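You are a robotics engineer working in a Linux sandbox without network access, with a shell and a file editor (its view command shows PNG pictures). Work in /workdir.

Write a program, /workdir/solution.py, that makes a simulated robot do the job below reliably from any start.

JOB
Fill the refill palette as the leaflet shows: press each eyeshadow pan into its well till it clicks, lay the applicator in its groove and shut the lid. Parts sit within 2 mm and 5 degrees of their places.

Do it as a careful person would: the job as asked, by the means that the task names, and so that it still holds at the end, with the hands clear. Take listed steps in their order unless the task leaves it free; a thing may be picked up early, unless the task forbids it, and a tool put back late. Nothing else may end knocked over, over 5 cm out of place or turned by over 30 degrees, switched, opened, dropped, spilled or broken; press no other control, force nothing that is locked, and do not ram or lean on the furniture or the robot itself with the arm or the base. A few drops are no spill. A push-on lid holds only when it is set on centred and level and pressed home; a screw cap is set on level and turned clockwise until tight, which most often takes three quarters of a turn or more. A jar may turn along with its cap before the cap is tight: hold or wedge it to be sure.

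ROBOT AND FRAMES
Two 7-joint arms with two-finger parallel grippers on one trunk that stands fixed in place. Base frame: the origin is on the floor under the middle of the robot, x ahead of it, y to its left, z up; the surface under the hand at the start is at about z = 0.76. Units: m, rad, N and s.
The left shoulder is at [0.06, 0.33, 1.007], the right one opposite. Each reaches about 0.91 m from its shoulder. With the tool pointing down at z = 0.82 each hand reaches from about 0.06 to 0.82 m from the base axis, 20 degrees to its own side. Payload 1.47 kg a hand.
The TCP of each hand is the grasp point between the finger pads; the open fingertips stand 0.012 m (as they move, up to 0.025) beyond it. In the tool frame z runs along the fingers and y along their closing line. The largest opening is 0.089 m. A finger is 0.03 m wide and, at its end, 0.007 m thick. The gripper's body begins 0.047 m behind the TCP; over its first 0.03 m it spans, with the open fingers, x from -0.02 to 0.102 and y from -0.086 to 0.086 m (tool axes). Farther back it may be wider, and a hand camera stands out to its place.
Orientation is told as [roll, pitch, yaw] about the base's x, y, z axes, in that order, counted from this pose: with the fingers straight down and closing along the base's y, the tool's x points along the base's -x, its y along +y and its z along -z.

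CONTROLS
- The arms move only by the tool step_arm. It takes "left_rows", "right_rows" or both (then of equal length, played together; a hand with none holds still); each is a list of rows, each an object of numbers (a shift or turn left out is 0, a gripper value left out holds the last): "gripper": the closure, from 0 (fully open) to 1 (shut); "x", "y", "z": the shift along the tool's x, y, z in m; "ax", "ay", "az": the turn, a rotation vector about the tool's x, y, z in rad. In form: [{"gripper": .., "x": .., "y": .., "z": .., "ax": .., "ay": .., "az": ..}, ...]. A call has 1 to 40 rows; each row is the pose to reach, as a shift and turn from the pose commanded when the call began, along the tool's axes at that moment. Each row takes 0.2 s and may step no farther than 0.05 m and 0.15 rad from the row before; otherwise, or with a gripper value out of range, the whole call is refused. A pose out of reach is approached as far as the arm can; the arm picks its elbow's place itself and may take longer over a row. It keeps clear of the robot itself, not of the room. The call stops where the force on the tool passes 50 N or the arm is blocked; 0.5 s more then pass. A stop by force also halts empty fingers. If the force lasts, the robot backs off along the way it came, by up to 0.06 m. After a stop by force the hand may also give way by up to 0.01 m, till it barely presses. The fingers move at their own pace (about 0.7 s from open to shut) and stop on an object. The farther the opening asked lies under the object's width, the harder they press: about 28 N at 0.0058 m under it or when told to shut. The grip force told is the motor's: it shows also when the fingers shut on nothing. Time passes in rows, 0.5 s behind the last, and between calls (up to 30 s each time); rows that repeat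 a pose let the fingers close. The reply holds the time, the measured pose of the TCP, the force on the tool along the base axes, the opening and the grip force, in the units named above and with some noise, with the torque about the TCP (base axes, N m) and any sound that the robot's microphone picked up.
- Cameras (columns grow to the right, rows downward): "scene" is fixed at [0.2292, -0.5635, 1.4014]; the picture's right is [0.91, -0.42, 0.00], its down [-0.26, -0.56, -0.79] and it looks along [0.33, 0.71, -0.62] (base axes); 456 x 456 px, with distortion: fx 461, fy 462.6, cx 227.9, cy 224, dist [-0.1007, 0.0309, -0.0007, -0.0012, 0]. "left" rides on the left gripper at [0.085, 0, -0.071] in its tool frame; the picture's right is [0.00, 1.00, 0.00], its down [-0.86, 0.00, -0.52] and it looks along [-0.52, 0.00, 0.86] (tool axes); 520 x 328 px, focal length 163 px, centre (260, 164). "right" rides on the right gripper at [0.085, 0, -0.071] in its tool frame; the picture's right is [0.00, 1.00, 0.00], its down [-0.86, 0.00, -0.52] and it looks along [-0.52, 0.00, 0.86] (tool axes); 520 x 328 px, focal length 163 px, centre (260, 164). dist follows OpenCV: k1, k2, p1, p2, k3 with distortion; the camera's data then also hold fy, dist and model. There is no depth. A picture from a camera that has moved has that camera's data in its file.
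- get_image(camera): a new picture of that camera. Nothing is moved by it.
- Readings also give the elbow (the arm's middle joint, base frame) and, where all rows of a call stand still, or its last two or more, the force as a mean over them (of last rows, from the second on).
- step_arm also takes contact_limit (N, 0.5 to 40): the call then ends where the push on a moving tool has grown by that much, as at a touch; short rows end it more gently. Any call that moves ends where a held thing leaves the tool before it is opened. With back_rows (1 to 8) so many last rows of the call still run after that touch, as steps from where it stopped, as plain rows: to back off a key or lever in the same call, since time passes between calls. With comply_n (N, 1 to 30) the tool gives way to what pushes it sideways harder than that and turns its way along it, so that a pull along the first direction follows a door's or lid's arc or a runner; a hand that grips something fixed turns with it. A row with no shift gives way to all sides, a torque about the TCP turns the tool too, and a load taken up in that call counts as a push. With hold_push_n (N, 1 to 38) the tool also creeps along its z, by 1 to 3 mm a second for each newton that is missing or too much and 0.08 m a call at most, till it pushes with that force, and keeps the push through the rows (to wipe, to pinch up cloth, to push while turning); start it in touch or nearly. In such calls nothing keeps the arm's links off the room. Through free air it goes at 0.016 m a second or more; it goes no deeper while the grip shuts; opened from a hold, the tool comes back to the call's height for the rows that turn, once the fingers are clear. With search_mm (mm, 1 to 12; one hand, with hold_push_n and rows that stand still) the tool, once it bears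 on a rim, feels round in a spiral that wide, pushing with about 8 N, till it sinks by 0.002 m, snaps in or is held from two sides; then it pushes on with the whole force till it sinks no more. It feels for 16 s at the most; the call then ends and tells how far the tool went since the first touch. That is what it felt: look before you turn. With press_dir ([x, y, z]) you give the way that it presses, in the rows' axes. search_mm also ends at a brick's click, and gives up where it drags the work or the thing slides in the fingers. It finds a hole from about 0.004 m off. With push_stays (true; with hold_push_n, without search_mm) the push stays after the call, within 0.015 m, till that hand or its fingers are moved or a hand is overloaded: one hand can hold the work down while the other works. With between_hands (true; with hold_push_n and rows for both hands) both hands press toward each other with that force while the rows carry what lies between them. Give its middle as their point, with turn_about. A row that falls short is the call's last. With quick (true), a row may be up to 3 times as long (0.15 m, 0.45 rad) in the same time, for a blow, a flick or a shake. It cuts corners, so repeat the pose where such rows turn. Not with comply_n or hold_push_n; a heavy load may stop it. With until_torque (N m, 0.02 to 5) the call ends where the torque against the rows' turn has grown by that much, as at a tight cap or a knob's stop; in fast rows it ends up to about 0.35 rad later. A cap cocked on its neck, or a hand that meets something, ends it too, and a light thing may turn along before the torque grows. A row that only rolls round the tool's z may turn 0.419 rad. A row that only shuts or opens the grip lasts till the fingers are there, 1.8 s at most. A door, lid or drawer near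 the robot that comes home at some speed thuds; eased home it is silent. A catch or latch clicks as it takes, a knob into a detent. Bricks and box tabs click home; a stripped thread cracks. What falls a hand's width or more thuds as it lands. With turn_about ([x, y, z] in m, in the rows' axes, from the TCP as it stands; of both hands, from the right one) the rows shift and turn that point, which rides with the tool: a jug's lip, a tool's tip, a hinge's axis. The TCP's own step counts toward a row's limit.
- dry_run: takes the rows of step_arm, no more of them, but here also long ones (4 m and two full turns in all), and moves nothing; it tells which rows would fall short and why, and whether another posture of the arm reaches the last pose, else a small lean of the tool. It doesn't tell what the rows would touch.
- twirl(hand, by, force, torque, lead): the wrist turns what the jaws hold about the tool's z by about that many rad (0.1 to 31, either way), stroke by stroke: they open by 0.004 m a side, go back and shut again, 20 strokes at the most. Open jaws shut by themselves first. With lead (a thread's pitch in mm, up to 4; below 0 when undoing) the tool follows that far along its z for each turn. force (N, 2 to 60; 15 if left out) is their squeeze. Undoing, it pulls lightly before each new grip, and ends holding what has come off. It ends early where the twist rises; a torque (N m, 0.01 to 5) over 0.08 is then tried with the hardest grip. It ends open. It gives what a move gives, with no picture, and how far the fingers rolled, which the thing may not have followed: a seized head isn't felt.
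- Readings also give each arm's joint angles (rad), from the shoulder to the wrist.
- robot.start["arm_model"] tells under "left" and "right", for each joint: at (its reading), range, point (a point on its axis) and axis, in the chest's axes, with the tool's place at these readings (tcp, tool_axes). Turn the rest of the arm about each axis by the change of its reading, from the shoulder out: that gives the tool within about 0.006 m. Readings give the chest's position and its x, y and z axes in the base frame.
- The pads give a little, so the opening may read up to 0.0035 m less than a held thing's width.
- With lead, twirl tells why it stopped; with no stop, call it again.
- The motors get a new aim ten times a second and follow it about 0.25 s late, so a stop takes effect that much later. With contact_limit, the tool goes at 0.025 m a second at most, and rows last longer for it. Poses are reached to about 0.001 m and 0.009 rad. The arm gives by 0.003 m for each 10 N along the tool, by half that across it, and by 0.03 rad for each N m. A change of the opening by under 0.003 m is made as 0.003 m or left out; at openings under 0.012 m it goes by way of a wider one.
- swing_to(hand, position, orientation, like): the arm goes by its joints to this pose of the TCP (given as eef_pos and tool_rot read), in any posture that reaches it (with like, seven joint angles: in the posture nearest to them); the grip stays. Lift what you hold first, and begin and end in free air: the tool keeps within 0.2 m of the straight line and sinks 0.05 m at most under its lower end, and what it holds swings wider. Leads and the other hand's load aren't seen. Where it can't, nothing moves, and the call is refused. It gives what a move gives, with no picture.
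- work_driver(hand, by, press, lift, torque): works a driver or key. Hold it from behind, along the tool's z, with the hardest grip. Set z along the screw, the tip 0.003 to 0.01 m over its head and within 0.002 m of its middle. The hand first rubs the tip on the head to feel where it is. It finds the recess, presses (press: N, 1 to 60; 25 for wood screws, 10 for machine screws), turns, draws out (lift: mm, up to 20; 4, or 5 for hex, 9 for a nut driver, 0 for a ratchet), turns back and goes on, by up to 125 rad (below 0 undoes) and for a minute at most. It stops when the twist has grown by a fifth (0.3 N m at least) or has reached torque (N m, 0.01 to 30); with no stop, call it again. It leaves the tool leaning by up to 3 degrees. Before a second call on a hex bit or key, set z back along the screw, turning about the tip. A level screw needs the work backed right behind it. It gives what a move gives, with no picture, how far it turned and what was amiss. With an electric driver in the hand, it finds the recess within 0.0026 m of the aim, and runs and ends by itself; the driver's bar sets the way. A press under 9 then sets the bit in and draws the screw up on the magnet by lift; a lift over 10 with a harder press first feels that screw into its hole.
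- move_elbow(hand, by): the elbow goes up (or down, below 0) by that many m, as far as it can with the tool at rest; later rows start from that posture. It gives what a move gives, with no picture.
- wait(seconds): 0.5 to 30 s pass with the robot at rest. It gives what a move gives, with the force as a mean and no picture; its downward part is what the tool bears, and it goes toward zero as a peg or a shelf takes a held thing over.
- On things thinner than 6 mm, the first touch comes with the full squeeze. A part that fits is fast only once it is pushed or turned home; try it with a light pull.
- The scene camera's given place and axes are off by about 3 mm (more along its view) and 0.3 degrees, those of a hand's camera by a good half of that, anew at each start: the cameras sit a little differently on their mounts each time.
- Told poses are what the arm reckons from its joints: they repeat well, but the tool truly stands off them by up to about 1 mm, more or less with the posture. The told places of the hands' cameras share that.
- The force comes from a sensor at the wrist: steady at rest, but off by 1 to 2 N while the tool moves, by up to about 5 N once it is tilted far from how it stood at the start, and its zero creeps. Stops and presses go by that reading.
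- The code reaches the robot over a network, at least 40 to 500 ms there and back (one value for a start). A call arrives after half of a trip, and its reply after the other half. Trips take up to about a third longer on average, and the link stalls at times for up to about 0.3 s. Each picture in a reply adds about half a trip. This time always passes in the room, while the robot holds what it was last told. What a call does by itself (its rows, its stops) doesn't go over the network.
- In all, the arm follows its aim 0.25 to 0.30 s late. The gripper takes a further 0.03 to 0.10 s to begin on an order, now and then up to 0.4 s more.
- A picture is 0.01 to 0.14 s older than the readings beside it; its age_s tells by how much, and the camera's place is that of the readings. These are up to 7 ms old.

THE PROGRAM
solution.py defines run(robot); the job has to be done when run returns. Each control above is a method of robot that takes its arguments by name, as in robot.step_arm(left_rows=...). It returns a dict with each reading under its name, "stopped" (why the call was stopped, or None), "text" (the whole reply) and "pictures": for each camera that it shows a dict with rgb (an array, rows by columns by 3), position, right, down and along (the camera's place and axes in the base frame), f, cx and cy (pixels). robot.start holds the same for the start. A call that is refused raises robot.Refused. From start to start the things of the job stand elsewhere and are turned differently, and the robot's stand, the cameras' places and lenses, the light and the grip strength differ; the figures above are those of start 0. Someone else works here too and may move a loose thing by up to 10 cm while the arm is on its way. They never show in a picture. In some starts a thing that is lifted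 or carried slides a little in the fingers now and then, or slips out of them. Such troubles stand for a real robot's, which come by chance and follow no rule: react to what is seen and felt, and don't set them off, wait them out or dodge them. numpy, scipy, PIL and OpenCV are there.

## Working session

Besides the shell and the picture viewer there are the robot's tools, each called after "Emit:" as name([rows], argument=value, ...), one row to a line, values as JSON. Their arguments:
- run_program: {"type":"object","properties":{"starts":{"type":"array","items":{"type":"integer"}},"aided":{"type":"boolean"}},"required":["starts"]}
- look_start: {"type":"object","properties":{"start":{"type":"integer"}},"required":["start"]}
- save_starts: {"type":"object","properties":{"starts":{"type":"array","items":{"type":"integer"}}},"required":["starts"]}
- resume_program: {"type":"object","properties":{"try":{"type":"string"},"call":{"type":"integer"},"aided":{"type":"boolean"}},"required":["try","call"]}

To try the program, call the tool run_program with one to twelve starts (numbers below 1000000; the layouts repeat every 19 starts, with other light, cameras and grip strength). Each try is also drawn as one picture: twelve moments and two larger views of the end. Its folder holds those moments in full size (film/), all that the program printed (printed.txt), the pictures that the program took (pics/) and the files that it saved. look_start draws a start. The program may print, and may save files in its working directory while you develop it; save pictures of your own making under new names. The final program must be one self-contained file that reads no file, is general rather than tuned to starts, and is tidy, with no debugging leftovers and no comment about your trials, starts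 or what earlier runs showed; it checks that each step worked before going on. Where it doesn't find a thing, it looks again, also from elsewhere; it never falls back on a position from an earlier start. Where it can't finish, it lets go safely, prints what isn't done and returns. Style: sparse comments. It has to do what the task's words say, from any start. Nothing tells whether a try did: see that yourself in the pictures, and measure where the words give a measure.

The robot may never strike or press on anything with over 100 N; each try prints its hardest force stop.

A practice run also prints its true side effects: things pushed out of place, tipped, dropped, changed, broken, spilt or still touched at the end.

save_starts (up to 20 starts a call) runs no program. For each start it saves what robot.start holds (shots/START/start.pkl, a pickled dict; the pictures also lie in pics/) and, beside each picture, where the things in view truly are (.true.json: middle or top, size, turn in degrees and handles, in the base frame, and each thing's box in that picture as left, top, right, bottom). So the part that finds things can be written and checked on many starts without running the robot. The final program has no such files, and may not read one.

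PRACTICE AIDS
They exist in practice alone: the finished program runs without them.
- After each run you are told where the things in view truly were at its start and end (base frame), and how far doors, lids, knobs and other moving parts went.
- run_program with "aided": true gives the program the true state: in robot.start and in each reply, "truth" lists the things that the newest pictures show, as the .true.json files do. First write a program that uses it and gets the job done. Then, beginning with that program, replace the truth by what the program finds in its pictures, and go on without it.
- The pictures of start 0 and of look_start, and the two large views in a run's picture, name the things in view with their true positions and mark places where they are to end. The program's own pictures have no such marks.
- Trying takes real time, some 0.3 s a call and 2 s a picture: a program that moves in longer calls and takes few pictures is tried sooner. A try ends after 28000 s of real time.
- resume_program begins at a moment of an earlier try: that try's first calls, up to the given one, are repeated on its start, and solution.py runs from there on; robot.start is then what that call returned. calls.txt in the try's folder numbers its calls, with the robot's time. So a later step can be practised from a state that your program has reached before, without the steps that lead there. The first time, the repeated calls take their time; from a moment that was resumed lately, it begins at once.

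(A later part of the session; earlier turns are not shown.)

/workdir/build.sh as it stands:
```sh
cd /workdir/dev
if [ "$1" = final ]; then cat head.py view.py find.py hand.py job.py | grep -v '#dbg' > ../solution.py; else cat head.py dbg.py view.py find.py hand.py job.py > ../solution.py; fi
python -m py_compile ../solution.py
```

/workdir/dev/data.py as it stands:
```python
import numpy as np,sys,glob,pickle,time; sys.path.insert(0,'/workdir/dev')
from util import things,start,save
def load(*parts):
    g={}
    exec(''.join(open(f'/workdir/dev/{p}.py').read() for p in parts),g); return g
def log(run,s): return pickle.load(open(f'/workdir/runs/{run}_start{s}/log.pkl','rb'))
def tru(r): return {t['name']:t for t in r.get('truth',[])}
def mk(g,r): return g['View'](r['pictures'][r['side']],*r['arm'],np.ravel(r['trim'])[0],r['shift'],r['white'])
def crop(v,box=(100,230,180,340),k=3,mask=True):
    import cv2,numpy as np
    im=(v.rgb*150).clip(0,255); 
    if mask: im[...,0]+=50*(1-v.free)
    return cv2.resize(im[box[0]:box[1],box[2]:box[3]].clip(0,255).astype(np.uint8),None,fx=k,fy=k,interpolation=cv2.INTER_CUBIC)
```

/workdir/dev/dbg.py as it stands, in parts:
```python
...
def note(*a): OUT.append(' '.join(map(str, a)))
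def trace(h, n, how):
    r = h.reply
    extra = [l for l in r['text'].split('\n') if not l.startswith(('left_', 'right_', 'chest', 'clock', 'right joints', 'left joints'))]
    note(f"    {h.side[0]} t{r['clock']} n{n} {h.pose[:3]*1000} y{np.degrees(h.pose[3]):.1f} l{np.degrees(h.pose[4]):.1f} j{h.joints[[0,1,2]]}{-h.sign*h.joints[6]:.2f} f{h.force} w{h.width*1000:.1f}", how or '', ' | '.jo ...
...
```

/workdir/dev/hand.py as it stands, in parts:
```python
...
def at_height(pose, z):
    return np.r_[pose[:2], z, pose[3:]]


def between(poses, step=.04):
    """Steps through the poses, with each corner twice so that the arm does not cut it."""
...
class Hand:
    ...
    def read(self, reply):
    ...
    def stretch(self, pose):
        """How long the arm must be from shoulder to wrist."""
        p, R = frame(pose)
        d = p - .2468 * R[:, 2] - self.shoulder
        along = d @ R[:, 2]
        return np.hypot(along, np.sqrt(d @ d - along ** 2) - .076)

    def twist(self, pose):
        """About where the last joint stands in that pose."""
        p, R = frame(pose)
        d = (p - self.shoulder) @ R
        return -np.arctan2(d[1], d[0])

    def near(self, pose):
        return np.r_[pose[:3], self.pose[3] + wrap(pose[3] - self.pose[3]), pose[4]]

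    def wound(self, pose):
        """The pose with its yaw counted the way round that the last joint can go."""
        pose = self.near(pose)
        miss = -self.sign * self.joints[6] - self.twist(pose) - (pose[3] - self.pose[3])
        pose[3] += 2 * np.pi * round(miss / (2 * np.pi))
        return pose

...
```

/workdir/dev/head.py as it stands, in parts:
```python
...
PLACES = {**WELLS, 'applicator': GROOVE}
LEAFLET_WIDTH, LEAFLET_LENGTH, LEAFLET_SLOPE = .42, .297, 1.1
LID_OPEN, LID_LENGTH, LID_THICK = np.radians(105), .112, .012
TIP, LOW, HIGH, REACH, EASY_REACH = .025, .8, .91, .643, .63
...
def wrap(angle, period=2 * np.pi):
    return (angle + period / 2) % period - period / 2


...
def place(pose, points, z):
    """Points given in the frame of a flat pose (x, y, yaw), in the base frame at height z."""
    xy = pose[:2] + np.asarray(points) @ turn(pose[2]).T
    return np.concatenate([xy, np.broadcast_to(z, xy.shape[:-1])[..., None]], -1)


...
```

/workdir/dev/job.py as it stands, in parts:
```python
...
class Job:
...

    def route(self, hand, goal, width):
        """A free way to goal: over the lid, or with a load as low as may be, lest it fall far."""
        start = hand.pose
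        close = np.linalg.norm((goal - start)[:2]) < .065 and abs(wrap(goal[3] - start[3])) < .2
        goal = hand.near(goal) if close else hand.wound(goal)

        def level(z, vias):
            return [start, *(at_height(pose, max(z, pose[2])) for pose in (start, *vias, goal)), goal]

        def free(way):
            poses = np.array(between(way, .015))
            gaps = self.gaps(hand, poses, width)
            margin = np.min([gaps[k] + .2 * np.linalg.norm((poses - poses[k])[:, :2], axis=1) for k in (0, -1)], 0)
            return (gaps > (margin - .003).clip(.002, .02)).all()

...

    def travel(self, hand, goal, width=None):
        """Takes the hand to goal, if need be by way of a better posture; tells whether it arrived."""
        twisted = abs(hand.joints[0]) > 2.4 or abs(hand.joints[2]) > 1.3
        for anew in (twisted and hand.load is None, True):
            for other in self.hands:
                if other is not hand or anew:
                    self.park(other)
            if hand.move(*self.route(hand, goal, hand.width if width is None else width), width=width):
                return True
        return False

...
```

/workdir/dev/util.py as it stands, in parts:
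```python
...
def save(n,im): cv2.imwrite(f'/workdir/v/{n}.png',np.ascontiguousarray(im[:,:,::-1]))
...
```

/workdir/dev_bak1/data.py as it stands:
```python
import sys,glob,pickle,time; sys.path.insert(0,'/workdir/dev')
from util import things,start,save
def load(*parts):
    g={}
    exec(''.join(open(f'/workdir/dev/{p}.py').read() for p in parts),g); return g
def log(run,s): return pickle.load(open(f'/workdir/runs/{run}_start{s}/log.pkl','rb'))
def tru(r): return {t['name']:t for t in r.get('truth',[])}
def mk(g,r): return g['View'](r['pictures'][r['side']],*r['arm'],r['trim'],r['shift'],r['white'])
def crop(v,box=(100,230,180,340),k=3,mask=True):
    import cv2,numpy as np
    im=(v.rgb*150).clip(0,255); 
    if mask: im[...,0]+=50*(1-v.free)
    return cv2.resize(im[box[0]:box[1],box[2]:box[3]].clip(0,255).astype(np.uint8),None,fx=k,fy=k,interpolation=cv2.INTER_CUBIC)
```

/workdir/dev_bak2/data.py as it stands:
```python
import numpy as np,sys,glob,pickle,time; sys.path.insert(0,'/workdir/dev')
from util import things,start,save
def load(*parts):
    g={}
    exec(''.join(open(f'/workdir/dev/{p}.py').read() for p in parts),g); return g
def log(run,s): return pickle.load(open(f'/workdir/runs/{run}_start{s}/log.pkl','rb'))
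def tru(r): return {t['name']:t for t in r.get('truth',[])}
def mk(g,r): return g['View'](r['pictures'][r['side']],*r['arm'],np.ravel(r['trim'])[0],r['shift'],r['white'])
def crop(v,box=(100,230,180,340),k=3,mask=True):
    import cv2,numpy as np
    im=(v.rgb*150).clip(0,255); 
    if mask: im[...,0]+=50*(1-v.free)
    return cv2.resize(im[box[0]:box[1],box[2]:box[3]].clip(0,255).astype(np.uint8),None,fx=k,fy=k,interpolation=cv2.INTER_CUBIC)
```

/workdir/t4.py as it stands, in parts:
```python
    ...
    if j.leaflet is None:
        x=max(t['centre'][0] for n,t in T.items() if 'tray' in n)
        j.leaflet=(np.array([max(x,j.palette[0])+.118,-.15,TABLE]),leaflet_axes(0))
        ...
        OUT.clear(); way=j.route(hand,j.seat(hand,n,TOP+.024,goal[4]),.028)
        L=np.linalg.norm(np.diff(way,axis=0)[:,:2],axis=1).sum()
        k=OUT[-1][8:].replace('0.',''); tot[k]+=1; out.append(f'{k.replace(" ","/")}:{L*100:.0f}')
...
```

View /workdir/v/a.png

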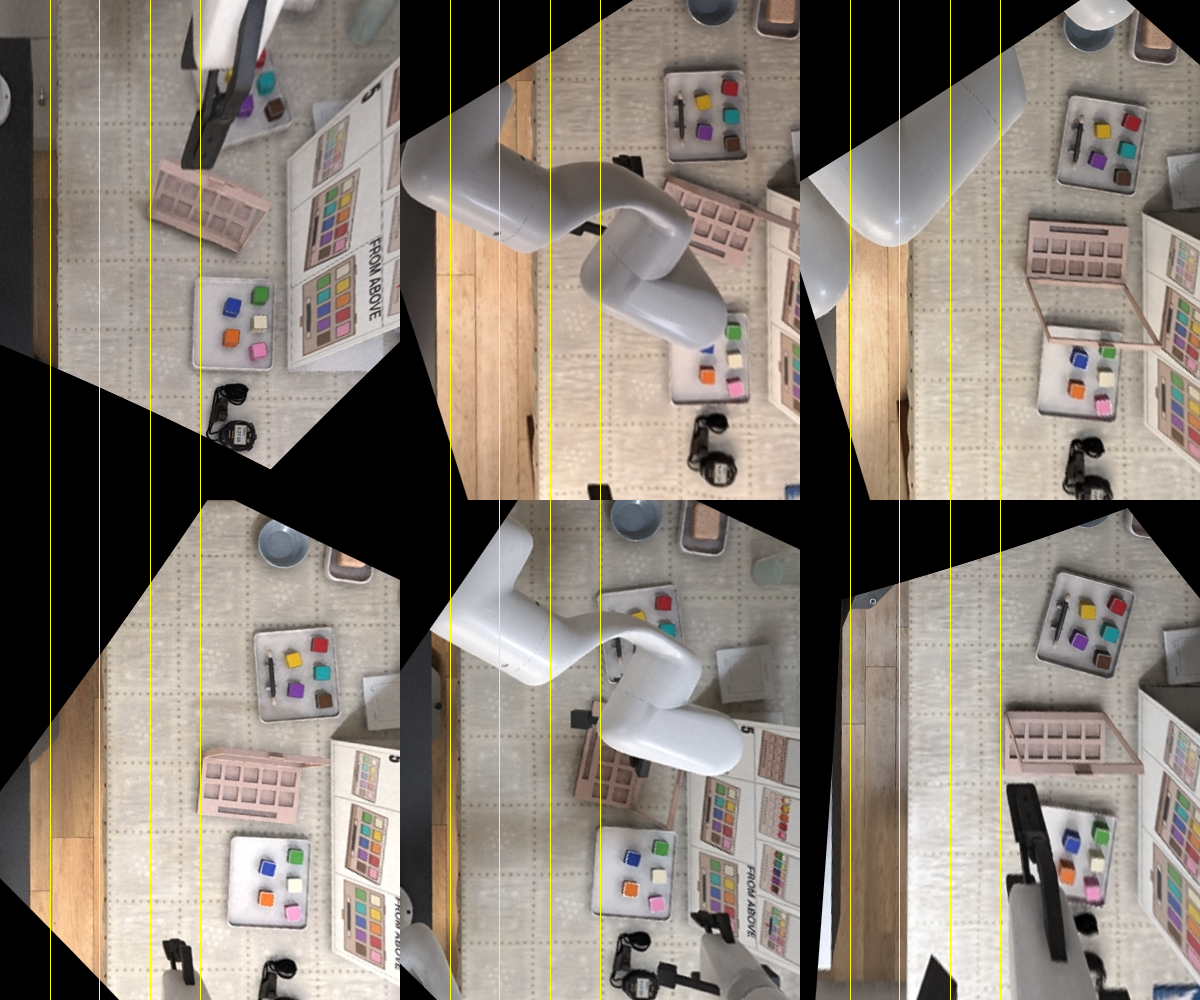

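```bash
cd /workdir; python - <<'E'
p='dev/job.py'; s=open(p).read()
a=s.index("    def route(self"); b=s.index("    def travel(self")
s=s[:a]+'''    def free(self, hand, way, width):
        """Whether the way keeps a margin, which may be narrow only toward its ends."""
        poses = np.array(between(way, .015))
        gaps = self.gaps(hand, poses, width)
        margin = np.min([gaps[k] + .2 * np.linalg.norm((poses - poses[k])[:, :2], axis=1) for k in (0, -1)], 0)
        return (gaps > (margin - .003).clip(.002, .018)).all()

    def detours(self, hand, goal):
        """Pairs of poses on ways round the lid's ends that stay over the table, shortest first."""
        start = hand.pose
        pairs = [np.linspace(start, goal, 4)[1:3, :2]]
        pairs += [place(self.palette, [(x * side, y) for y in ys], 0)[:, :2] for side in (-1, 1) for x in (.145, .17, .2)
                  for ys in ((.16, .04), (.11, .02), (.03, -.02), (.02, .14))]
        pairs.sort(key=lambda pair: np.linalg.norm(np.diff([start[:2], *pair, goal[:2]], axis=0), axis=1).sum())
        for pair in pairs:
            for shares in ((.3, .7), (0, 0), (1, 1), (0, 1), (.5, .5), (0, .5), (.5, 1)):
                vias = np.c_[pair, (LOW, LOW), start[3:] + np.outer(shares, (goal - start)[3:])]
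                if all(via[0] > self.leaflet[0][0] - TABLE_DEPTH and hand.stretch(via) < REACH
                       and abs(hand.twist(via)) < 2.95 and abs(hand.wound(via)[3] - via[3]) < 1 for via in vias):
                    yield vias

    def route(self, hand, goal, width):
        """A free way to goal: over the lid, or with a load as low as may be, lest it fall far."""
        close = np.linalg.norm((goal - hand.pose)[:2]) < .065 and abs(wrap(goal[3] - hand.pose[3])) < .2
        goal = hand.near(goal) if close else hand.wound(goal)
        options = [(0, [])] if close else []
        if hand.load is not None:
            detours = [[], *self.detours(hand, goal)]
            options += [(z, vias) for z in (LOW, .83, .86) for vias in detours]
        for z, vias in options + [(HIGH, [])]:
            way = [at_height(pose, max(z, pose[2])) for pose in (hand.pose, *vias, goal)]
            if z == HIGH or self.gaps(hand, way, width).min() > 0 and self.free(hand, [hand.pose, *way, goal], width):
                if hand.load is not None: note('  ROUTE', z, len(vias))  #dbg
                return [*way, goal]

'''+s[b:]
open(p,'w').write(s)
p='dev/head.py'; s=open(p).read()
s=s.replace("LEAFLET_WIDTH, LEAFLET_LENGTH, LEAFLET_SLOPE = .42, .297, 1.1","LEAFLET_WIDTH, LEAFLET_LENGTH, LEAFLET_SLOPE, TABLE_DEPTH = .42, .297, 1.1, .425")
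open(p,'w').write(s)
s=open('t4.py').read()
s=s.replace("x=max(t['centre'][0] for n,t in T.items() if 'tray' in n)","x=max([t['centre'][0] for n,t in T.items() if 'tray' in n]+[j.palette[0]+.02])")
s=s.replace("np.diff(way,axis=0)","np.diff([hand.pose]+way,axis=0)")
open('t4.py','w').write(s)
E
python t4.py
```

```text
0 83/2:25 8/0:29 83/2:37 8/0:33 8/2:47 83/2:22 8/0:25 8/2:30 8/0:20 8/0:25 8/0:16 2s
1 8/0:18 8/0:31 8/0:26 8/0:30 8/0:37 8/0:12 8/0:29 8/0:20 8/0:18 8/0:17 8/0:21 1s
2 8/0:26 83/2:35 8/0:29 8/2:31 8/0:35 8/0:18 8/2:40 8/0:19 8/2:22 8/0:13 8/2:31 1s
3 S-60 8/2:36 8/2:30 8/2:30 8/2:41 8/2:27 8/2:39 8/2:30 8/0:19 8/2:26 8/2:40 8/0:25 1s
4 S-150 8/0:42 91/0:27 8/0:36 91/0:30 8/0:35 8/0:36 91/0:32 8/0:28 8/2:33 91/0:24 83/2:43 3s
5 S-40 8/2:37 8/2:34 8/0:26 8/2:45 8/2:28 8/2:32 8/2:33 8/0:20 8/2:38 8/2:42 8/2:33 1s
6 S-60 83/2:67 8/0:28 83/2:55 8/0:35 83/2:54 83/2:62 8/0:23 83/2:55 8/0:22 8/0:26 8/0:19 3s
7 S-60 8/0:31 83/2:39 8/0:30 83/2:38 8/0:35 8/0:25 83/2:43 8/0:21 83/2:31 8/0:23 83/2:32 2s
8 S-30 83/2:59 8/0:25 83/2:48 8/0:33 83/2:46 83/2:61 8/0:21 8/2:48 8/0:19 8/0:25 8/0:15 3s
9 S-50 8/0:32 83/2:56 8/0:28 83/2:37 8/0:31 8/0:27 83/2:37 8/0:19 83/2:60 8/2:22 83/2:41 2s
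10 S-60 8/0:31 83/2:55 8/0:26 83/2:69 8/0:27 8/0:26 83/2:62 8/0:17 8/2:64 83/2:73 83/2:52 4s
11 8/2:34 8/0:23 8/0:25 8/2:41 8/2:25 8/0:23 8/0:23 8/0:18 8/0:25 8/2:35 8/0:23 1s
12 S-50 8/2:47 8/0:23 8/2:32 8/2:40 8/2:30 83/2:36 8/0:23 8/2:34 8/0:25 8/2:36 8/0:22 1s
13 8/2:40 8/0:24 8/2:33 8/2:41 8/2:29 8/2:43 8/0:23 8/2:27 8/0:25 8/2:35 8/0:23 1s
14 S-70 8/2:39 8/2:31 8/0:27 8/2:42 8/2:29 8/2:34 8/2:31 8/0:21 8/2:32 8/2:42 8/0:25 1s
15 8/0:23 8/2:39 8/0:28 8/2:35 8/0:36 8/0:15 8/2:36 8/0:20 8/2:27 8/0:15 8/2:33 1s
16 83/2:60 8/0:30 83/2:48 8/0:38 83/2:46 83/2:60 8/0:27 83/2:48 8/0:24 8/0:30 8/0:19 3s
17 83/2:52 8/0:26 8/2:44 8/0:33 83/2:37 83/2:54 8/0:21 83/2:38 8/0:20 8/0:25 8/0:16 3s
18 83/2:56 8/0:26 83/2:44 8/0:34 83/2:42 8/2:57 8/0:21 8/2:44 8/0:21 8/0:25 8/0:18 2s
Counter({'8 0': 102, '8 2': 61, '83 2': 42, '91 0': 4})
```

```bash
cd /workdir; sed -i 's/for z in (LOW, .83, .86) for vias/for z in (LOW, .815, .83, .86) for vias/' dev/job.py; sh build.sh; cat > sm.sh <<'E'
for d in "$@"; do echo "##### $d: $(tail -1 $d/printed.txt)"; grep -E "^==|PRESS|SEAT|touch |INHAND|LOST|TRUTH|FELT|SLIDE|SETDOWN|HOME|LIES|LID|ROUTE|STRAIGHTEN|out of reach|search|NOTE|thud|pop" $d/trace.txt | grep -v "TRUTH refill palette lid" | sed -E "s/^ +[lr] t.*(STRAIGHTEN|out of reach|search_mm|thud|pop).*/<\1>/; s/ eyeshadow pan//; s/\['snap'\]/snap/; s/(INHAND|PRESS|SEAT|FELT|LOST) [a-z]+/\1/; s/ tilt / t/; s/(touch [-0-9.]+) \[.*/\1/; s/INHAND/IN/; s/PRESS (l|r)[a-z]+/P\1/; s/ROUTE 0\.8 0//; s/ROUTE 0\./R/; s/ *look [0-9]+ search [a-z]+ side.*/ search/; s/<STRAIGHTEN>//; s/TRUTH refill palette \[.*->/PAL/" | cut -c1-150 | paste -sd' ' | sed 's/==/\n/g' | tr -s ' ' | sed -E 's/ snap SEAT \[[^]]*\] 0.773 0/ ok/' | python3 -c "
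import sys,re
for l in sys.stdin:
    l=l.strip()
    m=re.fullmatch(r'(\w+) (R\d+ \d )?IN \[ ?(\S+) (\S+) (\S+) ?\] t[01] touch (\S+) P(.) (\S+) ok',l)
    if m and abs(float(m[5]))<1.3 and abs(float(m[3]))<2.6: print(m[1][:2]+m[7]+m[6],end=' ')
    elif l: print('\n '+l,end='\n ')
print()
" | grep -v '^ *$'; done
E
```

```text
(no output)
```

Emit:
run_program(starts=[45,52,53,54,55,56], aided=true)

```text
start 45: the program ran to its end; ended at 479 s after 220 calls; force stops 0; side effects: none; picture: runs/016_start45/film.png
truly, at the start (base frame, m): refill palette middle [0.627, -0.078, 0.765], turned 28.0 degrees; eyeshadow applicator middle [0.634, 0.159, 0.775], turned -67.0 degrees; cream eyeshadow pan middle [0.72, -0.296, 0.77], turned -85.0 degrees; yellow eyeshadow pan middle [0.665, 0.204, 0.77], turned -57.0 degrees; orange eyeshadow pan middle [0.667, -0.328, 0.77], turned -92.0 degrees; red eyeshadow pan middle [0.706, 0.248, 0.77], turned -78.0 degrees; pink eyeshadow pan middle [0.722, -0.351, 0.77], turned -78.0 degrees; green eyeshadow pan middle [0.719, -0.241, 0.77], turned -92.0 degrees; teal eyeshadow pan middle [0.727, 0.197, 0.77], turned -71.0 degrees; blue eyeshadow pan middle [0.665, -0.268, 0.77], turned -99.0 degrees; purple eyeshadow pan middle [0.688, 0.149, 0.77], turned -78.0 degrees; brown eyeshadow pan middle [0.748, 0.147, 0.77], turned -64.0 degrees; little powder bowl middle [0.66, 0.41, 0.776], turned -90.0 degrees; refill palette lid middle [0.59, -0.007, 0.823], turned to 105.0 degrees (shut 0.0, open 105.0); right refill tray middle [0.672, -0.297, 0.765], turned -89.0 degrees
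truly, at the end (base frame, m): refill palette middle [0.569, -0.086, 0.765], turned 28.0 degrees; eyeshadow applicator middle [0.589, -0.123, 0.77], turned -152.0 degrees; cream eyeshadow pan middle [0.489, -0.093, 0.773], turned -62.0 degrees; yellow eyeshadow pan middle [0.522, -0.075, 0.773], turned -62.0 degrees; orange eyeshadow pan middle [0.554, -0.058, 0.773], turned -62.0 degrees; red eyeshadow pan middle [0.587, -0.041, 0.773], turned -152.0 degrees; pink eyeshadow pan middle [0.62, -0.023, 0.773], turned -62.0 degrees; green eyeshadow pan middle [0.508, -0.128, 0.773], turned -62.0 degrees; teal eyeshadow pan middle [0.54, -0.111, 0.773], turned -62.0 degrees; blue eyeshadow pan middle [0.573, -0.093, 0.773], turned -62.0 degrees; purple eyeshadow pan middle [0.606, -0.076, 0.773], turned -153.0 degrees; brown eyeshadow pan middle [0.638, -0.059, 0.773], turned -152.0 degrees; stopwatch lanyard middle [0.633, -0.439, 0.763]; stopwatch lanyard middle [0.637, -0.443, 0.762]; stopwatch lanyard middle [0.624, -0.51, 0.762]; whistle middle [0.639, -0.466, 0.769], turned -100.0 degrees
truly, parts that move: refill palette lid turns from 0 (shut) to 105 (open) degrees: 105 at the start, -0 to 105 on the way, -0 at the end
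All pans and the applicator are in, and the lid is shut.

start 52: the program ran to its end; ended at 462 s after 222 calls; force stops 0; side effects: none; picture: runs/016_start52/film.png
truly, at the start (base frame, m): refill palette middle [0.638, -0.062, 0.765], turned -81.0 degrees; eyeshadow applicator middle [0.588, 0.175, 0.775], turned -84.0 degrees; cream eyeshadow pan middle [0.671, -0.3, 0.77], turned -91.0 degrees; yellow eyeshadow pan middle [0.631, 0.21, 0.77], turned -74.0 degrees; orange eyeshadow pan middle [0.615, -0.326, 0.77], turned -98.0 degrees; red eyeshadow pan middle [0.682, 0.24, 0.77], turned -95.0 degrees; pink eyeshadow pan middle [0.667, -0.355, 0.77], turned -84.0 degrees; green eyeshadow pan middle [0.675, -0.245, 0.77], turned -98.0 degrees; teal eyeshadow pan middle [0.688, 0.186, 0.77], turned -88.0 degrees; blue eyeshadow pan middle [0.619, -0.266, 0.77], turned -105.0 degrees; purple eyeshadow pan middle [0.637, 0.15, 0.77], turned -95.0 degrees; brown eyeshadow pan middle [0.693, 0.131, 0.77], turned -81.0 degrees; right refill tray middle [0.623, -0.296, 0.765], turned -94.0 degrees; stopwatch lanyard middle [0.583, -0.439, 0.763]; stopwatch lanyard middle [0.587, -0.443, 0.762]; knotted lanyard hank middle [0.618, -0.432, 0.767], turned -98.0 degrees
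truly, at the end (base frame, m): refill palette middle [0.599, -0.047, 0.765], turned -84.0 degrees; eyeshadow applicator middle [0.557, -0.051, 0.77], turned -84.0 degrees; cream eyeshadow pan middle [0.623, 0.03, 0.773], turned 6.0 degrees; yellow eyeshadow pan middle [0.627, -0.006, 0.773], turned -84.0 degrees; orange eyeshadow pan middle [0.631, -0.043, 0.773], turned -84.0 degrees; red eyeshadow pan middle [0.635, -0.08, 0.773], turned -84.0 degrees; pink eyeshadow pan middle [0.638, -0.117, 0.773], turned 6.0 degrees; green eyeshadow pan middle [0.583, 0.026, 0.773], turned -84.0 degrees; teal eyeshadow pan middle [0.587, -0.011, 0.773], turned -84.0 degrees; blue eyeshadow pan middle [0.591, -0.047, 0.773], turned -84.0 degrees; purple eyeshadow pan middle [0.595, -0.084, 0.773], turned 96.0 degrees; brown eyeshadow pan middle [0.599, -0.121, 0.773], turned -84.0 degrees; stopwatch lanyard middle [0.583, -0.439, 0.763]; stopwatch lanyard middle [0.587, -0.443, 0.762]; whistle middle [0.589, -0.466, 0.769], turned -100.0 degrees; stopwatch lanyard middle [0.574, -0.51, 0.762]
truly, parts that move: refill palette lid turns from 0 (shut) to 105 (open) degrees: 105 at the start, -0 to 105 on the way, -0 at the end
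All pans and the applicator are in, and the lid is shut.

start 53: the program ran to its end; ended at 600 s after 231 calls; force stops 0; side effects: none; picture: runs/016_start53/film.png
truly, at the start (base frame, m): refill palette middle [0.55, -0.056, 0.765], turned 45.0 degrees; eyeshadow applicator middle [0.544, 0.206, 0.775], turned -97.0 degrees; cream eyeshadow pan middle [0.597, -0.283, 0.77], turned -82.0 degrees; yellow eyeshadow pan middle [0.593, 0.231, 0.77], turned -86.0 degrees; orange eyeshadow pan middle [0.546, -0.317, 0.77], turned -89.0 degrees; red eyeshadow pan middle [0.65, 0.249, 0.77], turned -107.0 degrees; pink eyeshadow pan middle [0.602, -0.338, 0.77], turned -75.0 degrees; green eyeshadow pan middle [0.593, -0.228, 0.77], turned -89.0 degrees; teal eyeshadow pan middle [0.643, 0.194, 0.77], turned -100.0 degrees; blue eyeshadow pan middle [0.541, -0.257, 0.77], turned -96.0 degrees; purple eyeshadow pan middle [0.586, 0.171, 0.77], turned -107.0 degrees; brown eyeshadow pan middle [0.637, 0.14, 0.77], turned -93.0 degrees; refill palette lid middle [0.493, 0.001, 0.823], turned to 105.0 degrees (shut 0.0, open 105.0); left refill tray middle [0.596, 0.2, 0.765], turned -97.0 degrees; right refill tray middle [0.55, -0.286, 0.765], turned -86.0 degrees; stopwatch lanyard middle [0.533, -0.439, 0.763]
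truly, at the end (base frame, m): refill palette middle [0.546, -0.062, 0.765], turned 45.0 degrees; eyeshadow applicator middle [0.544, 0.206, 0.775], turned -97.0 degrees; cream eyeshadow pan middle [0.471, -0.092, 0.773], turned -44.0 degrees; yellow eyeshadow pan middle [0.497, -0.065, 0.773], turned -135.0 degrees; orange eyeshadow pan middle [0.523, -0.039, 0.773], turned -44.0 degrees; red eyeshadow pan middle [0.549, -0.013, 0.773], turned -135.0 degrees; pink eyeshadow pan middle [0.575, 0.014, 0.773], turned -45.0 degrees; green eyeshadow pan middle [0.499, -0.12, 0.773], turned -44.0 degrees; teal eyeshadow pan middle [0.605, 0.094, 0.773], turned -140.0 degrees; blue eyeshadow pan middle [0.541, -0.257, 0.77], turned -96.0 degrees; purple eyeshadow pan middle [0.586, 0.171, 0.77], turned -107.0 degrees; brown eyeshadow pan middle [0.638, 0.141, 0.77], turned -93.0 degrees; stopwatch lanyard middle [0.533, -0.439, 0.763]; stopwatch lanyard middle [0.537, -0.443, 0.762]; whistle middle [0.539, -0.466, 0.769], turned -100.0 degrees; little powder bowl middle [0.56, 0.41, 0.776], turned -90.0 degrees
truly, parts that move: refill palette lid turns from 0 (shut) to 105 (open) degrees: 105 at the start, 105 to 105 on the way, 105 at the end
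Stopped: the teal pan could not be put in. Not done: teal pan, blue pan, purple pan, brown pan, applicator, lid.

start 54: the program ran to its end; ended at 484 s after 204 calls; force stops 0; side effects: none; picture: runs/016_start54/film.png
truly, at the start (base frame, m): refill palette middle [0.566, -0.022, 0.765], turned -172.0 degrees; eyeshadow applicator middle [0.578, 0.206, 0.775], turned -62.0 degrees; cream eyeshadow pan middle [0.654, -0.232, 0.77], turned -85.0 degrees; yellow eyeshadow pan middle [0.605, 0.253, 0.77], turned -52.0 degrees; orange eyeshadow pan middle [0.601, -0.264, 0.77], turned -92.0 degrees; red eyeshadow pan middle [0.641, 0.301, 0.77], turned -73.0 degrees; pink eyeshadow pan middle [0.655, -0.287, 0.77], turned -78.0 degrees; green eyeshadow pan middle [0.652, -0.177, 0.77], turned -92.0 degrees; teal eyeshadow pan middle [0.667, 0.252, 0.77], turned -66.0 degrees; blue eyeshadow pan middle [0.599, -0.204, 0.77], turned -99.0 degrees; purple eyeshadow pan middle [0.633, 0.2, 0.77], turned -73.0 degrees; brown eyeshadow pan middle [0.692, 0.203, 0.77], turned -59.0 degrees; knotted lanyard hank middle [0.618, -0.382, 0.767], turned -98.0 degrees; stopwatch lanyard middle [0.583, -0.389, 0.763]; stopwatch lanyard middle [0.587, -0.393, 0.762]; right refill tray middle [0.606, -0.233, 0.765], turned -89.0 degrees
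truly, at the end (base frame, m): refill palette middle [0.569, -0.022, 0.765], turned -173.0 degrees; eyeshadow applicator middle [0.564, 0.02, 0.77], turned -173.0 degrees; cream eyeshadow pan middle [0.646, -0.045, 0.773], turned 97.0 degrees; yellow eyeshadow pan middle [0.609, -0.049, 0.773], turned -83.0 degrees; orange eyeshadow pan middle [0.573, -0.054, 0.773], turned -83.0 degrees; red eyeshadow pan middle [0.536, -0.059, 0.773], turned -83.0 degrees; pink eyeshadow pan middle [0.499, -0.063, 0.773], turned -83.0 degrees; green eyeshadow pan middle [0.641, -0.005, 0.773], turned 97.0 degrees; teal eyeshadow pan middle [0.604, -0.01, 0.773], turned -83.0 degrees; blue eyeshadow pan middle [0.568, -0.014, 0.773], turned 97.0 degrees; purple eyeshadow pan middle [0.531, -0.019, 0.773], turned -83.0 degrees; brown eyeshadow pan middle [0.494, -0.023, 0.773], turned -83.0 degrees; stopwatch lanyard middle [0.574, -0.46, 0.762]; stopwatch lanyard middle [0.583, -0.389, 0.763]; whistle middle [0.589, -0.415, 0.769], turned -100.0 degrees; little powder bowl middle [0.61, 0.46, 0.776], turned -90.0 degrees
truly, parts that move: refill palette lid turns from 0 (shut) to 105 (open) degrees: 105 at the start, -0 to 105 on the way, -0 at the end
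All pans and the applicator are in, and the lid is shut.

start 55: the program ran to its end; ended at 666 s after 228 calls; force stops 0; side effects: none; picture: runs/016_start55/film.png
truly, at the start (base frame, m): refill palette middle [0.55, 0.063, 0.765], turned -158.0 degrees; eyeshadow applicator middle [0.525, 0.264, 0.775], turned -76.0 degrees; cream eyeshadow pan middle [0.606, -0.141, 0.77], turned -89.0 degrees; yellow eyeshadow pan middle [0.563, 0.304, 0.77], turned -65.0 degrees; orange eyeshadow pan middle [0.55, -0.169, 0.77], turned -96.0 degrees; red eyeshadow pan middle [0.609, 0.341, 0.77], turned -86.0 degrees; pink eyeshadow pan middle [0.603, -0.196, 0.77], turned -82.0 degrees; green eyeshadow pan middle [0.608, -0.086, 0.77], turned -96.0 degrees; teal eyeshadow pan middle [0.622, 0.288, 0.77], turned -79.0 degrees; blue eyeshadow pan middle [0.553, -0.109, 0.77], turned -103.0 degrees; purple eyeshadow pan middle [0.577, 0.246, 0.77], turned -86.0 degrees; brown eyeshadow pan middle [0.636, 0.235, 0.77], turned -72.0 degrees; right refill tray middle [0.558, -0.139, 0.765], turned -93.0 degrees; stopwatch lanyard middle [0.533, -0.339, 0.763]; refill palette lid middle [0.58, -0.011, 0.823], turned to 105.0 degrees (shut 0.0, open 105.0); knotted lanyard hank middle [0.568, -0.332, 0.767], turned -98.0 degrees
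truly, at the end (base frame, m): refill palette middle [0.549, 0.062, 0.765], turned -158.0 degrees; eyeshadow applicator middle [0.525, 0.264, 0.775], turned -76.0 degrees; cream eyeshadow pan middle [0.63, 0.06, 0.773], turned -158.0 degrees; yellow eyeshadow pan middle [0.595, 0.046, 0.773], turned -68.0 degrees; orange eyeshadow pan middle [0.561, 0.032, 0.773], turned -158.0 degrees; red eyeshadow pan middle [0.527, 0.018, 0.773], turned -68.0 degrees; pink eyeshadow pan middle [0.492, 0.004, 0.773], turned -68.0 degrees; green eyeshadow pan middle [0.615, 0.097, 0.772], turned 22.0 degrees; teal eyeshadow pan middle [0.622, 0.288, 0.77], turned -79.0 degrees; blue eyeshadow pan middle [0.553, -0.109, 0.77], turned -103.0 degrees; purple eyeshadow pan middle [0.577, 0.246, 0.77], turned -86.0 degrees; brown eyeshadow pan middle [0.636, 0.235, 0.77], turned -72.0 degrees; stopwatch lanyard middle [0.524, -0.41, 0.762]; stopwatch lanyard middle [0.529, -0.402, 0.763]; whistle middle [0.539, -0.366, 0.769], turned -100.0 degrees; stopwatch lanyard middle [0.533, -0.339, 0.763]
truly, parts that move: refill palette lid turns from 0 (shut) to 105 (open) degrees: 105 at the start, 105 to 105 on the way, 105 at the end
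Stopped: the green pan could not be put in. Not done: green pan, teal pan, blue pan, purple pan, brown pan, applicator, lid.

start 56: the program ran to its end; ended at 234 s after 117 calls; force stops 0; side effects: none; picture: runs/016_start56/film.png
truly, at the start (base frame, m): refill palette middle [0.513, 0.052, 0.765], turned -161.0 degrees; eyeshadow applicator middle [0.531, 0.266, 0.775], turned -93.0 degrees; cream eyeshadow pan middle [0.597, -0.183, 0.77], turned -92.0 degrees; yellow eyeshadow pan middle [0.578, 0.293, 0.77], turned -83.0 degrees; orange eyeshadow pan middle [0.54, -0.207, 0.77], turned -99.0 degrees; red eyeshadow pan middle [0.633, 0.315, 0.77], turned -104.0 degrees; pink eyeshadow pan middle [0.592, -0.237, 0.77], turned -85.0 degrees; green eyeshadow pan middle [0.603, -0.128, 0.77], turned -99.0 degrees; teal eyeshadow pan middle [0.63, 0.26, 0.77], turned -97.0 degrees; blue eyeshadow pan middle [0.546, -0.147, 0.77], turned -106.0 degrees; purple eyeshadow pan middle [0.575, 0.233, 0.77], turned -104.0 degrees; brown eyeshadow pan middle [0.627, 0.205, 0.77], turned -90.0 degrees; little powder bowl middle [0.56, 0.51, 0.776], turned -90.0 degrees; refill palette lid middle [0.539, -0.023, 0.823], turned to 105.0 degrees (shut 0.0, open 105.0); right refill tray middle [0.549, -0.178, 0.765], turned -96.0 degrees; makeup sponge middle [0.7, 0.5, 0.777]
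truly, at the end (base frame, m): refill palette middle [0.535, 0.025, 0.765], turned -176.0 degrees; eyeshadow applicator middle [0.531, 0.266, 0.775], turned -93.0 degrees; cream eyeshadow pan middle [0.597, -0.183, 0.77], turned -92.0 degrees; yellow eyeshadow pan middle [0.578, 0.293, 0.77], turned -83.0 degrees; orange eyeshadow pan middle [0.54, -0.207, 0.77], turned -99.0 degrees; red eyeshadow pan middle [0.633, 0.315, 0.77], turned -104.0 degrees; pink eyeshadow pan middle [0.592, -0.237, 0.77], turned -85.0 degrees; green eyeshadow pan middle [0.603, -0.128, 0.77], turned -99.0 degrees; teal eyeshadow pan middle [0.63, 0.26, 0.77], turned -97.0 degrees; blue eyeshadow pan middle [0.546, -0.147, 0.77], turned -106.0 degrees; purple eyeshadow pan middle [0.575, 0.233, 0.77], turned -104.0 degrees; brown eyeshadow pan middle [0.627, 0.205, 0.77], turned -90.0 degrees; stopwatch lanyard middle [0.524, -0.41, 0.762]; stopwatch lanyard middle [0.529, -0.402, 0.763]; whistle middle [0.539, -0.366, 0.769], turned -100.0 degrees; stopwatch lanyard middle [0.533, -0.339, 0.763]
truly, parts that move: refill palette lid turns from 0 (shut) to 105 (open) degrees: 105 at the start, 104.2 to 105 on the way, 105 at the end
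Stopped: the cream pan could not be put in. Not done: cream pan, yellow pan, orange pan, red pan, pink pan, green pan, teal pan, blue pan, purple pan, brown pan, applicator, lid.
```

```bash
cd /workdir; sh sm.sh runs/016_* | cut -c1-900; grep -A22 '== cream' runs/016_start56/trace.txt | cut -c1-170
```

```text
##### runs/016_start45: All pans and the applicator are in, and the lid is shut.
 cream SLIDE [-60. 0.] PAL [0.568, -0.08, 0.765] 28.0 0 IN [-1. -0.4 0.1] t1 touch 1.3 Pr -0.1 ok
 yel3.1 orr3.3 rel1.3 pir3.6 grr1.2 tel1.2 blr3.9 pul1.2 
 brown R8 2 IN [-1.8 0.4 -0.6] t0 touch 3.5 Pl 0.2 ok SLIDE [10.1 0. ] PAL [0.569, -0.086, 0.765] 28.0 0
 applicator R815 2 IN [-0.2 0.4 -0.3] t0 SEAT [ 0.3 -0.1] 0.77 0 LIES -0.4 0.8 SEAT [ 0.3 -0.1] 0.77 0
 lid LID 0.7836000999998667 ['click']
##### runs/016_start52: All pans and the applicator are in, and the lid is shut.
 cream SLIDE [-70. 0.] PAL [0.567, -0.062, 0.765] -81.0 0 R8 2 IN [-0.7 -0.2 -0.2] t1 touch 1.1 Pr -0.1 ok
 yel1.0 
 orange IN [-1.3 0.1 2.2] t0 touch 4.0 Pr 2.7 ok
 red R8 2 IN [-0.4 0. 2.4] t0 touch 3.4 Pl 2.4 ok
 pir3.3 grr1.3 tel1.5 
 blue IN [-1.3 -0. -0.1] t1 touch 3.6 <search_mm> Pr -2.2 snap PAL [0.555, -0.048, 0.765] -84.0 0 TRUTH blue [0.56, -0.056, 0.794] -> [0.547, -0.049, 0.773] -84.0 0 SEAT [ 0.2 -0.1] 0.773 0
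 pul1.5 
 brown R8 2 IN [-1.2 0.7 -0.1] t0 touch 1.5 Pl 0.3 ok SLIDE [45.5 -0.3] PAL [0.599, -0.047, 0.765] -84.0 0
 applicator IN [-0.9 -0.4 -0.1] t1 SEAT [-0.4 -0.2] 0.77 0 LIES 0.1 1.7 SEAT [-0.4 -0.2] 0.77 0
 lid LID 0.7834000999998667 ['click']
##### runs/016_start53: Stopped: the teal pan could not be put in. Not done: teal pan, blue pan, purple pan, brown pan, applicator, lid.
crr4.8 
 yellow R83 2 IN [-0.9 0. -0.3] t0 touch 3.8 <search_mm> Pl 0.2 ok
 orr2.9 rel1.6 pir1.3 grr0.8 
 teal R815 2 LOST search TRUTH teal [0.643, 0.193, 0.771] -> [0.605, 0.095, 0.773] -140.0 22 search search search search search search search FELT 783.1 [0.759, 0.786] search search search search search search search search search FELT 783.2 [0.759, 0.786] search
##### runs/016_start54: All pans and the applicator are in, and the lid is shut.
 cream R83 2 IN [-0.7 0.6 0.2] t0 touch 4.5 <search_mm> Pr -0.2 ok
 yel3.5 
 orange R83 2 IN [ 0.4 -0.5 -0.3] t0 touch 3.9 <search_mm> Pr 0.1 ok
 rel1.5 pir1.4 grr1.4 tel1.3 blr3.9 
 purple IN [ 1.2 0.4 -0.8] t0 touch 3.8 <search_mm> Pl -0.3 ok
 brl3.4 
 applicator IN [ 1.2 -0.1 0.2] t0 SEAT [-0.2 -0.3] 0.77 0 LIES -0.7 -0.8 SEAT [-0.2 -0.3] 0.77 0
 lid LID 0.7838999999999999 ['click']
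##### runs/016_start55: Stopped: the green pan could not be put in. Not done: green pan, teal pan, blue pan, purple pan, brown pan, applicator, lid.
 cream R83 2 IN [-2.6 0.2 0.3] t0 touch 4.1 Pr -0.6 ok
 yel1.0 orr3.5 rel0.9 pir1.3 
 green R83 2 LOST search TRUTH green [0.606, -0.086, 0.771] -> [0.393, -0.157, 0.766] -33.0 180 FELT 772.9 [0.76, 0.773] R8 2 IN [-0.2 0.2 1.9] t180 touch 1.6 Pr 0.4 [] search search search search search search search search search search search search search search search search search
##### runs/016_start56: Stopped: the cream pan could not be put in. Not done: cream pan, yellow pan, orange pan, red pan, pink pan, green pan, teal pan, blue pan, purple pan, brown pan, applicator, lid.
 cream search FELT 770.6 [0.764, 0.777] FELT 770.8 [0.764, 0.777] FELT 770.7 [0.764, 0.777] FELT 770.9 [0.764, 0.777] PAL [0.513, 0.052, 0.769] -161.0 3 PAL [0.522, 0.044, 0.765] -167.0 0 FELT 770.7 [0.764, 0.777] FELT 771.4 [0.764, 0.777] PAL [0.528, 0.036, 0.765] -172.0 0 FELT 770.7 [0.764, 0.777] PAL [0.535, 0.026, 0.766] -175.0 0 search
== cream
    r t58.4 n20 [ 598.1 -181.3  809.5] y-90.1 l-0.1 j[ 0.5  0.5 -0.2]-1.39 f[0.1 0.3 0.1] w38.0  
  look 6 above cream side -0.5
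  found cream [ 582.3 -150.9   54. ] err [-14.7  32.1 -34. ] 0.42 30 0.39
    r t62.3 n15 [ 582.1 -151.3  813.5] y-126.1 l-0.0 j[ 0.6  0.4 -0.3]-0.72 f[0.2 0.7 0.5] w38.0  
  look 7 above cream side -0.5
  found cream [ 585.  -106.4   56.8] err [-12.   76.6 -31.2] 0.3 24 0.32
    r t67.6 n22 [ 584.9 -106.5  814.3] y-213.1 l-0.0 j[ 0.8  0.5 -0.4]0.81 f[0.2 0.6 0.4] w38.0  
  look 8 above cream side -0.6
  found cream [561.1 -74.3  -0.4] err [-35.9 108.7   1.6] 0.33 31 0.62
    r t74.0 n27 [561.  -74.  814.3] y-90.6 l-0.0 j[ 0.6  0.5 -0.2]-1.15 f[0.4 0.5 0.3] w38.0  
  look 9 above cream side -0.7
    r t78.5 n18 [541.3 -73.6 929.6] y0.0 l5.8 j[0.5 0.2 0.1]-2.59 f[0.  0.5 0.4] w49.9  
  look 10 search cream side -0.6
  found cream [592.4  41.   20. ] err [ -4.6 224.   22. ] 0.45207636259985146
    r t83.7 n14 [ 380.5 -420.8  949.9] y-85.8 l0.1 j[ 0.1 -0.5 -0.3]-1.78 f[0.  0.8 0. ] w49.9  
    l t89.0 n23 [542.  128.4 919.5] y-119.8 l-0.2 j[0.3 0.2 0.1]-1.47 f[-0.3 -0.4  0.8] w38.0  
    l t92.0 n12 [592.4  41.2 813.7] y-70.2 l0.2 j[0.5 0.6 0.1]-2.43 f[ 0.  -0.3  0.1] w38.0  
  look 11 above cream side 0.2
  found cream [590.6  53.2  18.1] err [ -6.4 236.2  20.1] 0.36 50 0.66
    l t93.3 n2 [596.5  46.3 811.2] y-71.1 l0.1 j[0.4 0.6 0.1]-2.41 f[ 0.1 -0.2  0.1] w0.0  
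  look 12 hover side 0.2
  found palette [513.1  52.2 198.9] err [ 0.1  0.2 -0.1] 718 723 0.95 -0.0
```

```bash
cd /workdir; cat > show.py <<'E'
import sys; sys.path.insert(0,'dev')
from data import *
import cv2
G=load('head','view','find','hand')
ims=[]
for a in sys.argv[1:]:
    run,s,k,*z=a.split(':'); r=log(run,int(s))[int(k)][1]; v=mk(G,r)
    im=crop(v,(20,280,130,390),2,False) if not z else cv2.resize(crop(v,(0,328,0,520),1,False),(824,520))[:,152:672]
    im=np.ascontiguousarray(im); cv2.putText(im,a,(5,15),0,.5,(255,255,0)); ims.append(im)
while len(ims)%3 and len(ims)>3: ims.append(ims[0]*0)
save('a',np.vstack([np.hstack(ims[i:i+3]) for i in range(0,len(ims),3)]))
E
grep -A26 '== teal' runs/016_start53/trace.txt | grep -E "look|found" | cut -c1-110; grep -A40 '== green' runs/016_start55/trace.txt | cut -c1-150 | grep -vE "^    [lr] t.*w[0-9.]+  $"; grep "found cream" runs/016_start56/trace.txt | head -2
```

```text
  look 30 above teal side 0.3
  found teal [644.6 193.8  80. ] err [ 1.6 -0.2 -0. ] 0.83 76 1.0
  look 31 gripped teal side 0.3
  look 32 search teal side 0.3
  found teal [606.6  92.7  40. ] err [ 1.6 -2.3  0. ] 0.7209000531006174
  look 33 above teal side 0.3
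  look 34 search teal side 0.3
  found teal [604.9  91.5  40. ] err [-0.1 -3.5  0. ] 0.7501476176287064
  look 35 above teal side 0.3
== green
  look 26 above green side 1.9
  found green [605.5 -86.2  -5.9] err [-2.5 -0.2  0.1] 0.82 76 1.0
    r t207.0 n5 [605.9 -86.4 771. ] y-276.0 l-0.3 j[ 0.6  0.6 -0.2]2.00 f[-0.4 -0.2  0.1] w38.1 {'contact_limit': 3} 
  look 27 gripped green side 1.6
  HELD green [-0.1  0.  -5.5]
  ROUTE 0.83 2
    r t211.7 n34 [ 449.9 -148.7  830.2] y-275.9 l-0.1 j[ 0.7  0.  -0.2]2.10 f[-0.5 -0.5  0.2] w0.0  stopped in row 9 (right hand): the held thing left
  LOST green
  look 28 search green side 1.5
  TRUTH green eyeshadow pan [0.606, -0.086, 0.771] -> [0.393, -0.157, 0.766] -33.0 180 
  found green [ 390.  -156.2   60. ] err [-3.   0.8  3. ] 0.5320663930945321
  look 29 above green side 1.6
  found green [ 395.  -152.2   58.3] err [2.  4.8 1.3] 0.3 76 1.0
    r t232.9 n12 [ 395.1 -151.8  772.4] y-121.8 l0.1 j[ 0.7  0.  -0.2]-0.53 f[-0.8 -0.1  0.9] w0.0 {'contact_limit': 3} stopped in row 11 (right hand)
  FELT green 772.9 [0.76, 0.773]
  look 30 above green side 1.9
  found green [ 392.8 -156.9   56.9] err [-0.2  0.1 -0.1] 0.55 76 1.0
    r t239.0 n5 [ 392.3 -157.2  766.6] y-122.8 l0.1 j[ 0.7  0.  -0.2]-0.53 f[-0.4 -0.2  0.2] w38.1 {'contact_limit': 3} 
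  look 31 gripped green side 2.1
  HELD green [ 0.5  0.  -6.3]
  ROUTE 0.8 2
  look 32 hover side 2.1
  found palette [549.   62.4 202. ] err [-0.   0.4 -0.1] 571 477 0.89 0.1
  INHAND green [-0.2  0.2  1.9] tilt 180
    r t249.2 n5 [615.1  96.7 774.3] y-67.9 l0.1 j[ 0.7  1.  -0. ]-1.31 f[-0.2 -0.1  2.5] w27.9 {'contact_limit': 3} 
  touch 1.6 [ 0.4 -0.1  1.6]
  found cream [ 598.5 -180.9    0. ] err [1.5 2.1 2. ] 0.8662062690391461
  found cream [ 582.3 -150.9   54. ] err [-14.7  32.1 -34. ] 0.42 30 0.39
```

```bash
cd /workdir; python show.py 016:56:6 016:53:32 016:53:33 016:55:28 016:55:30 016:55:33
```

```text
(no output)
```

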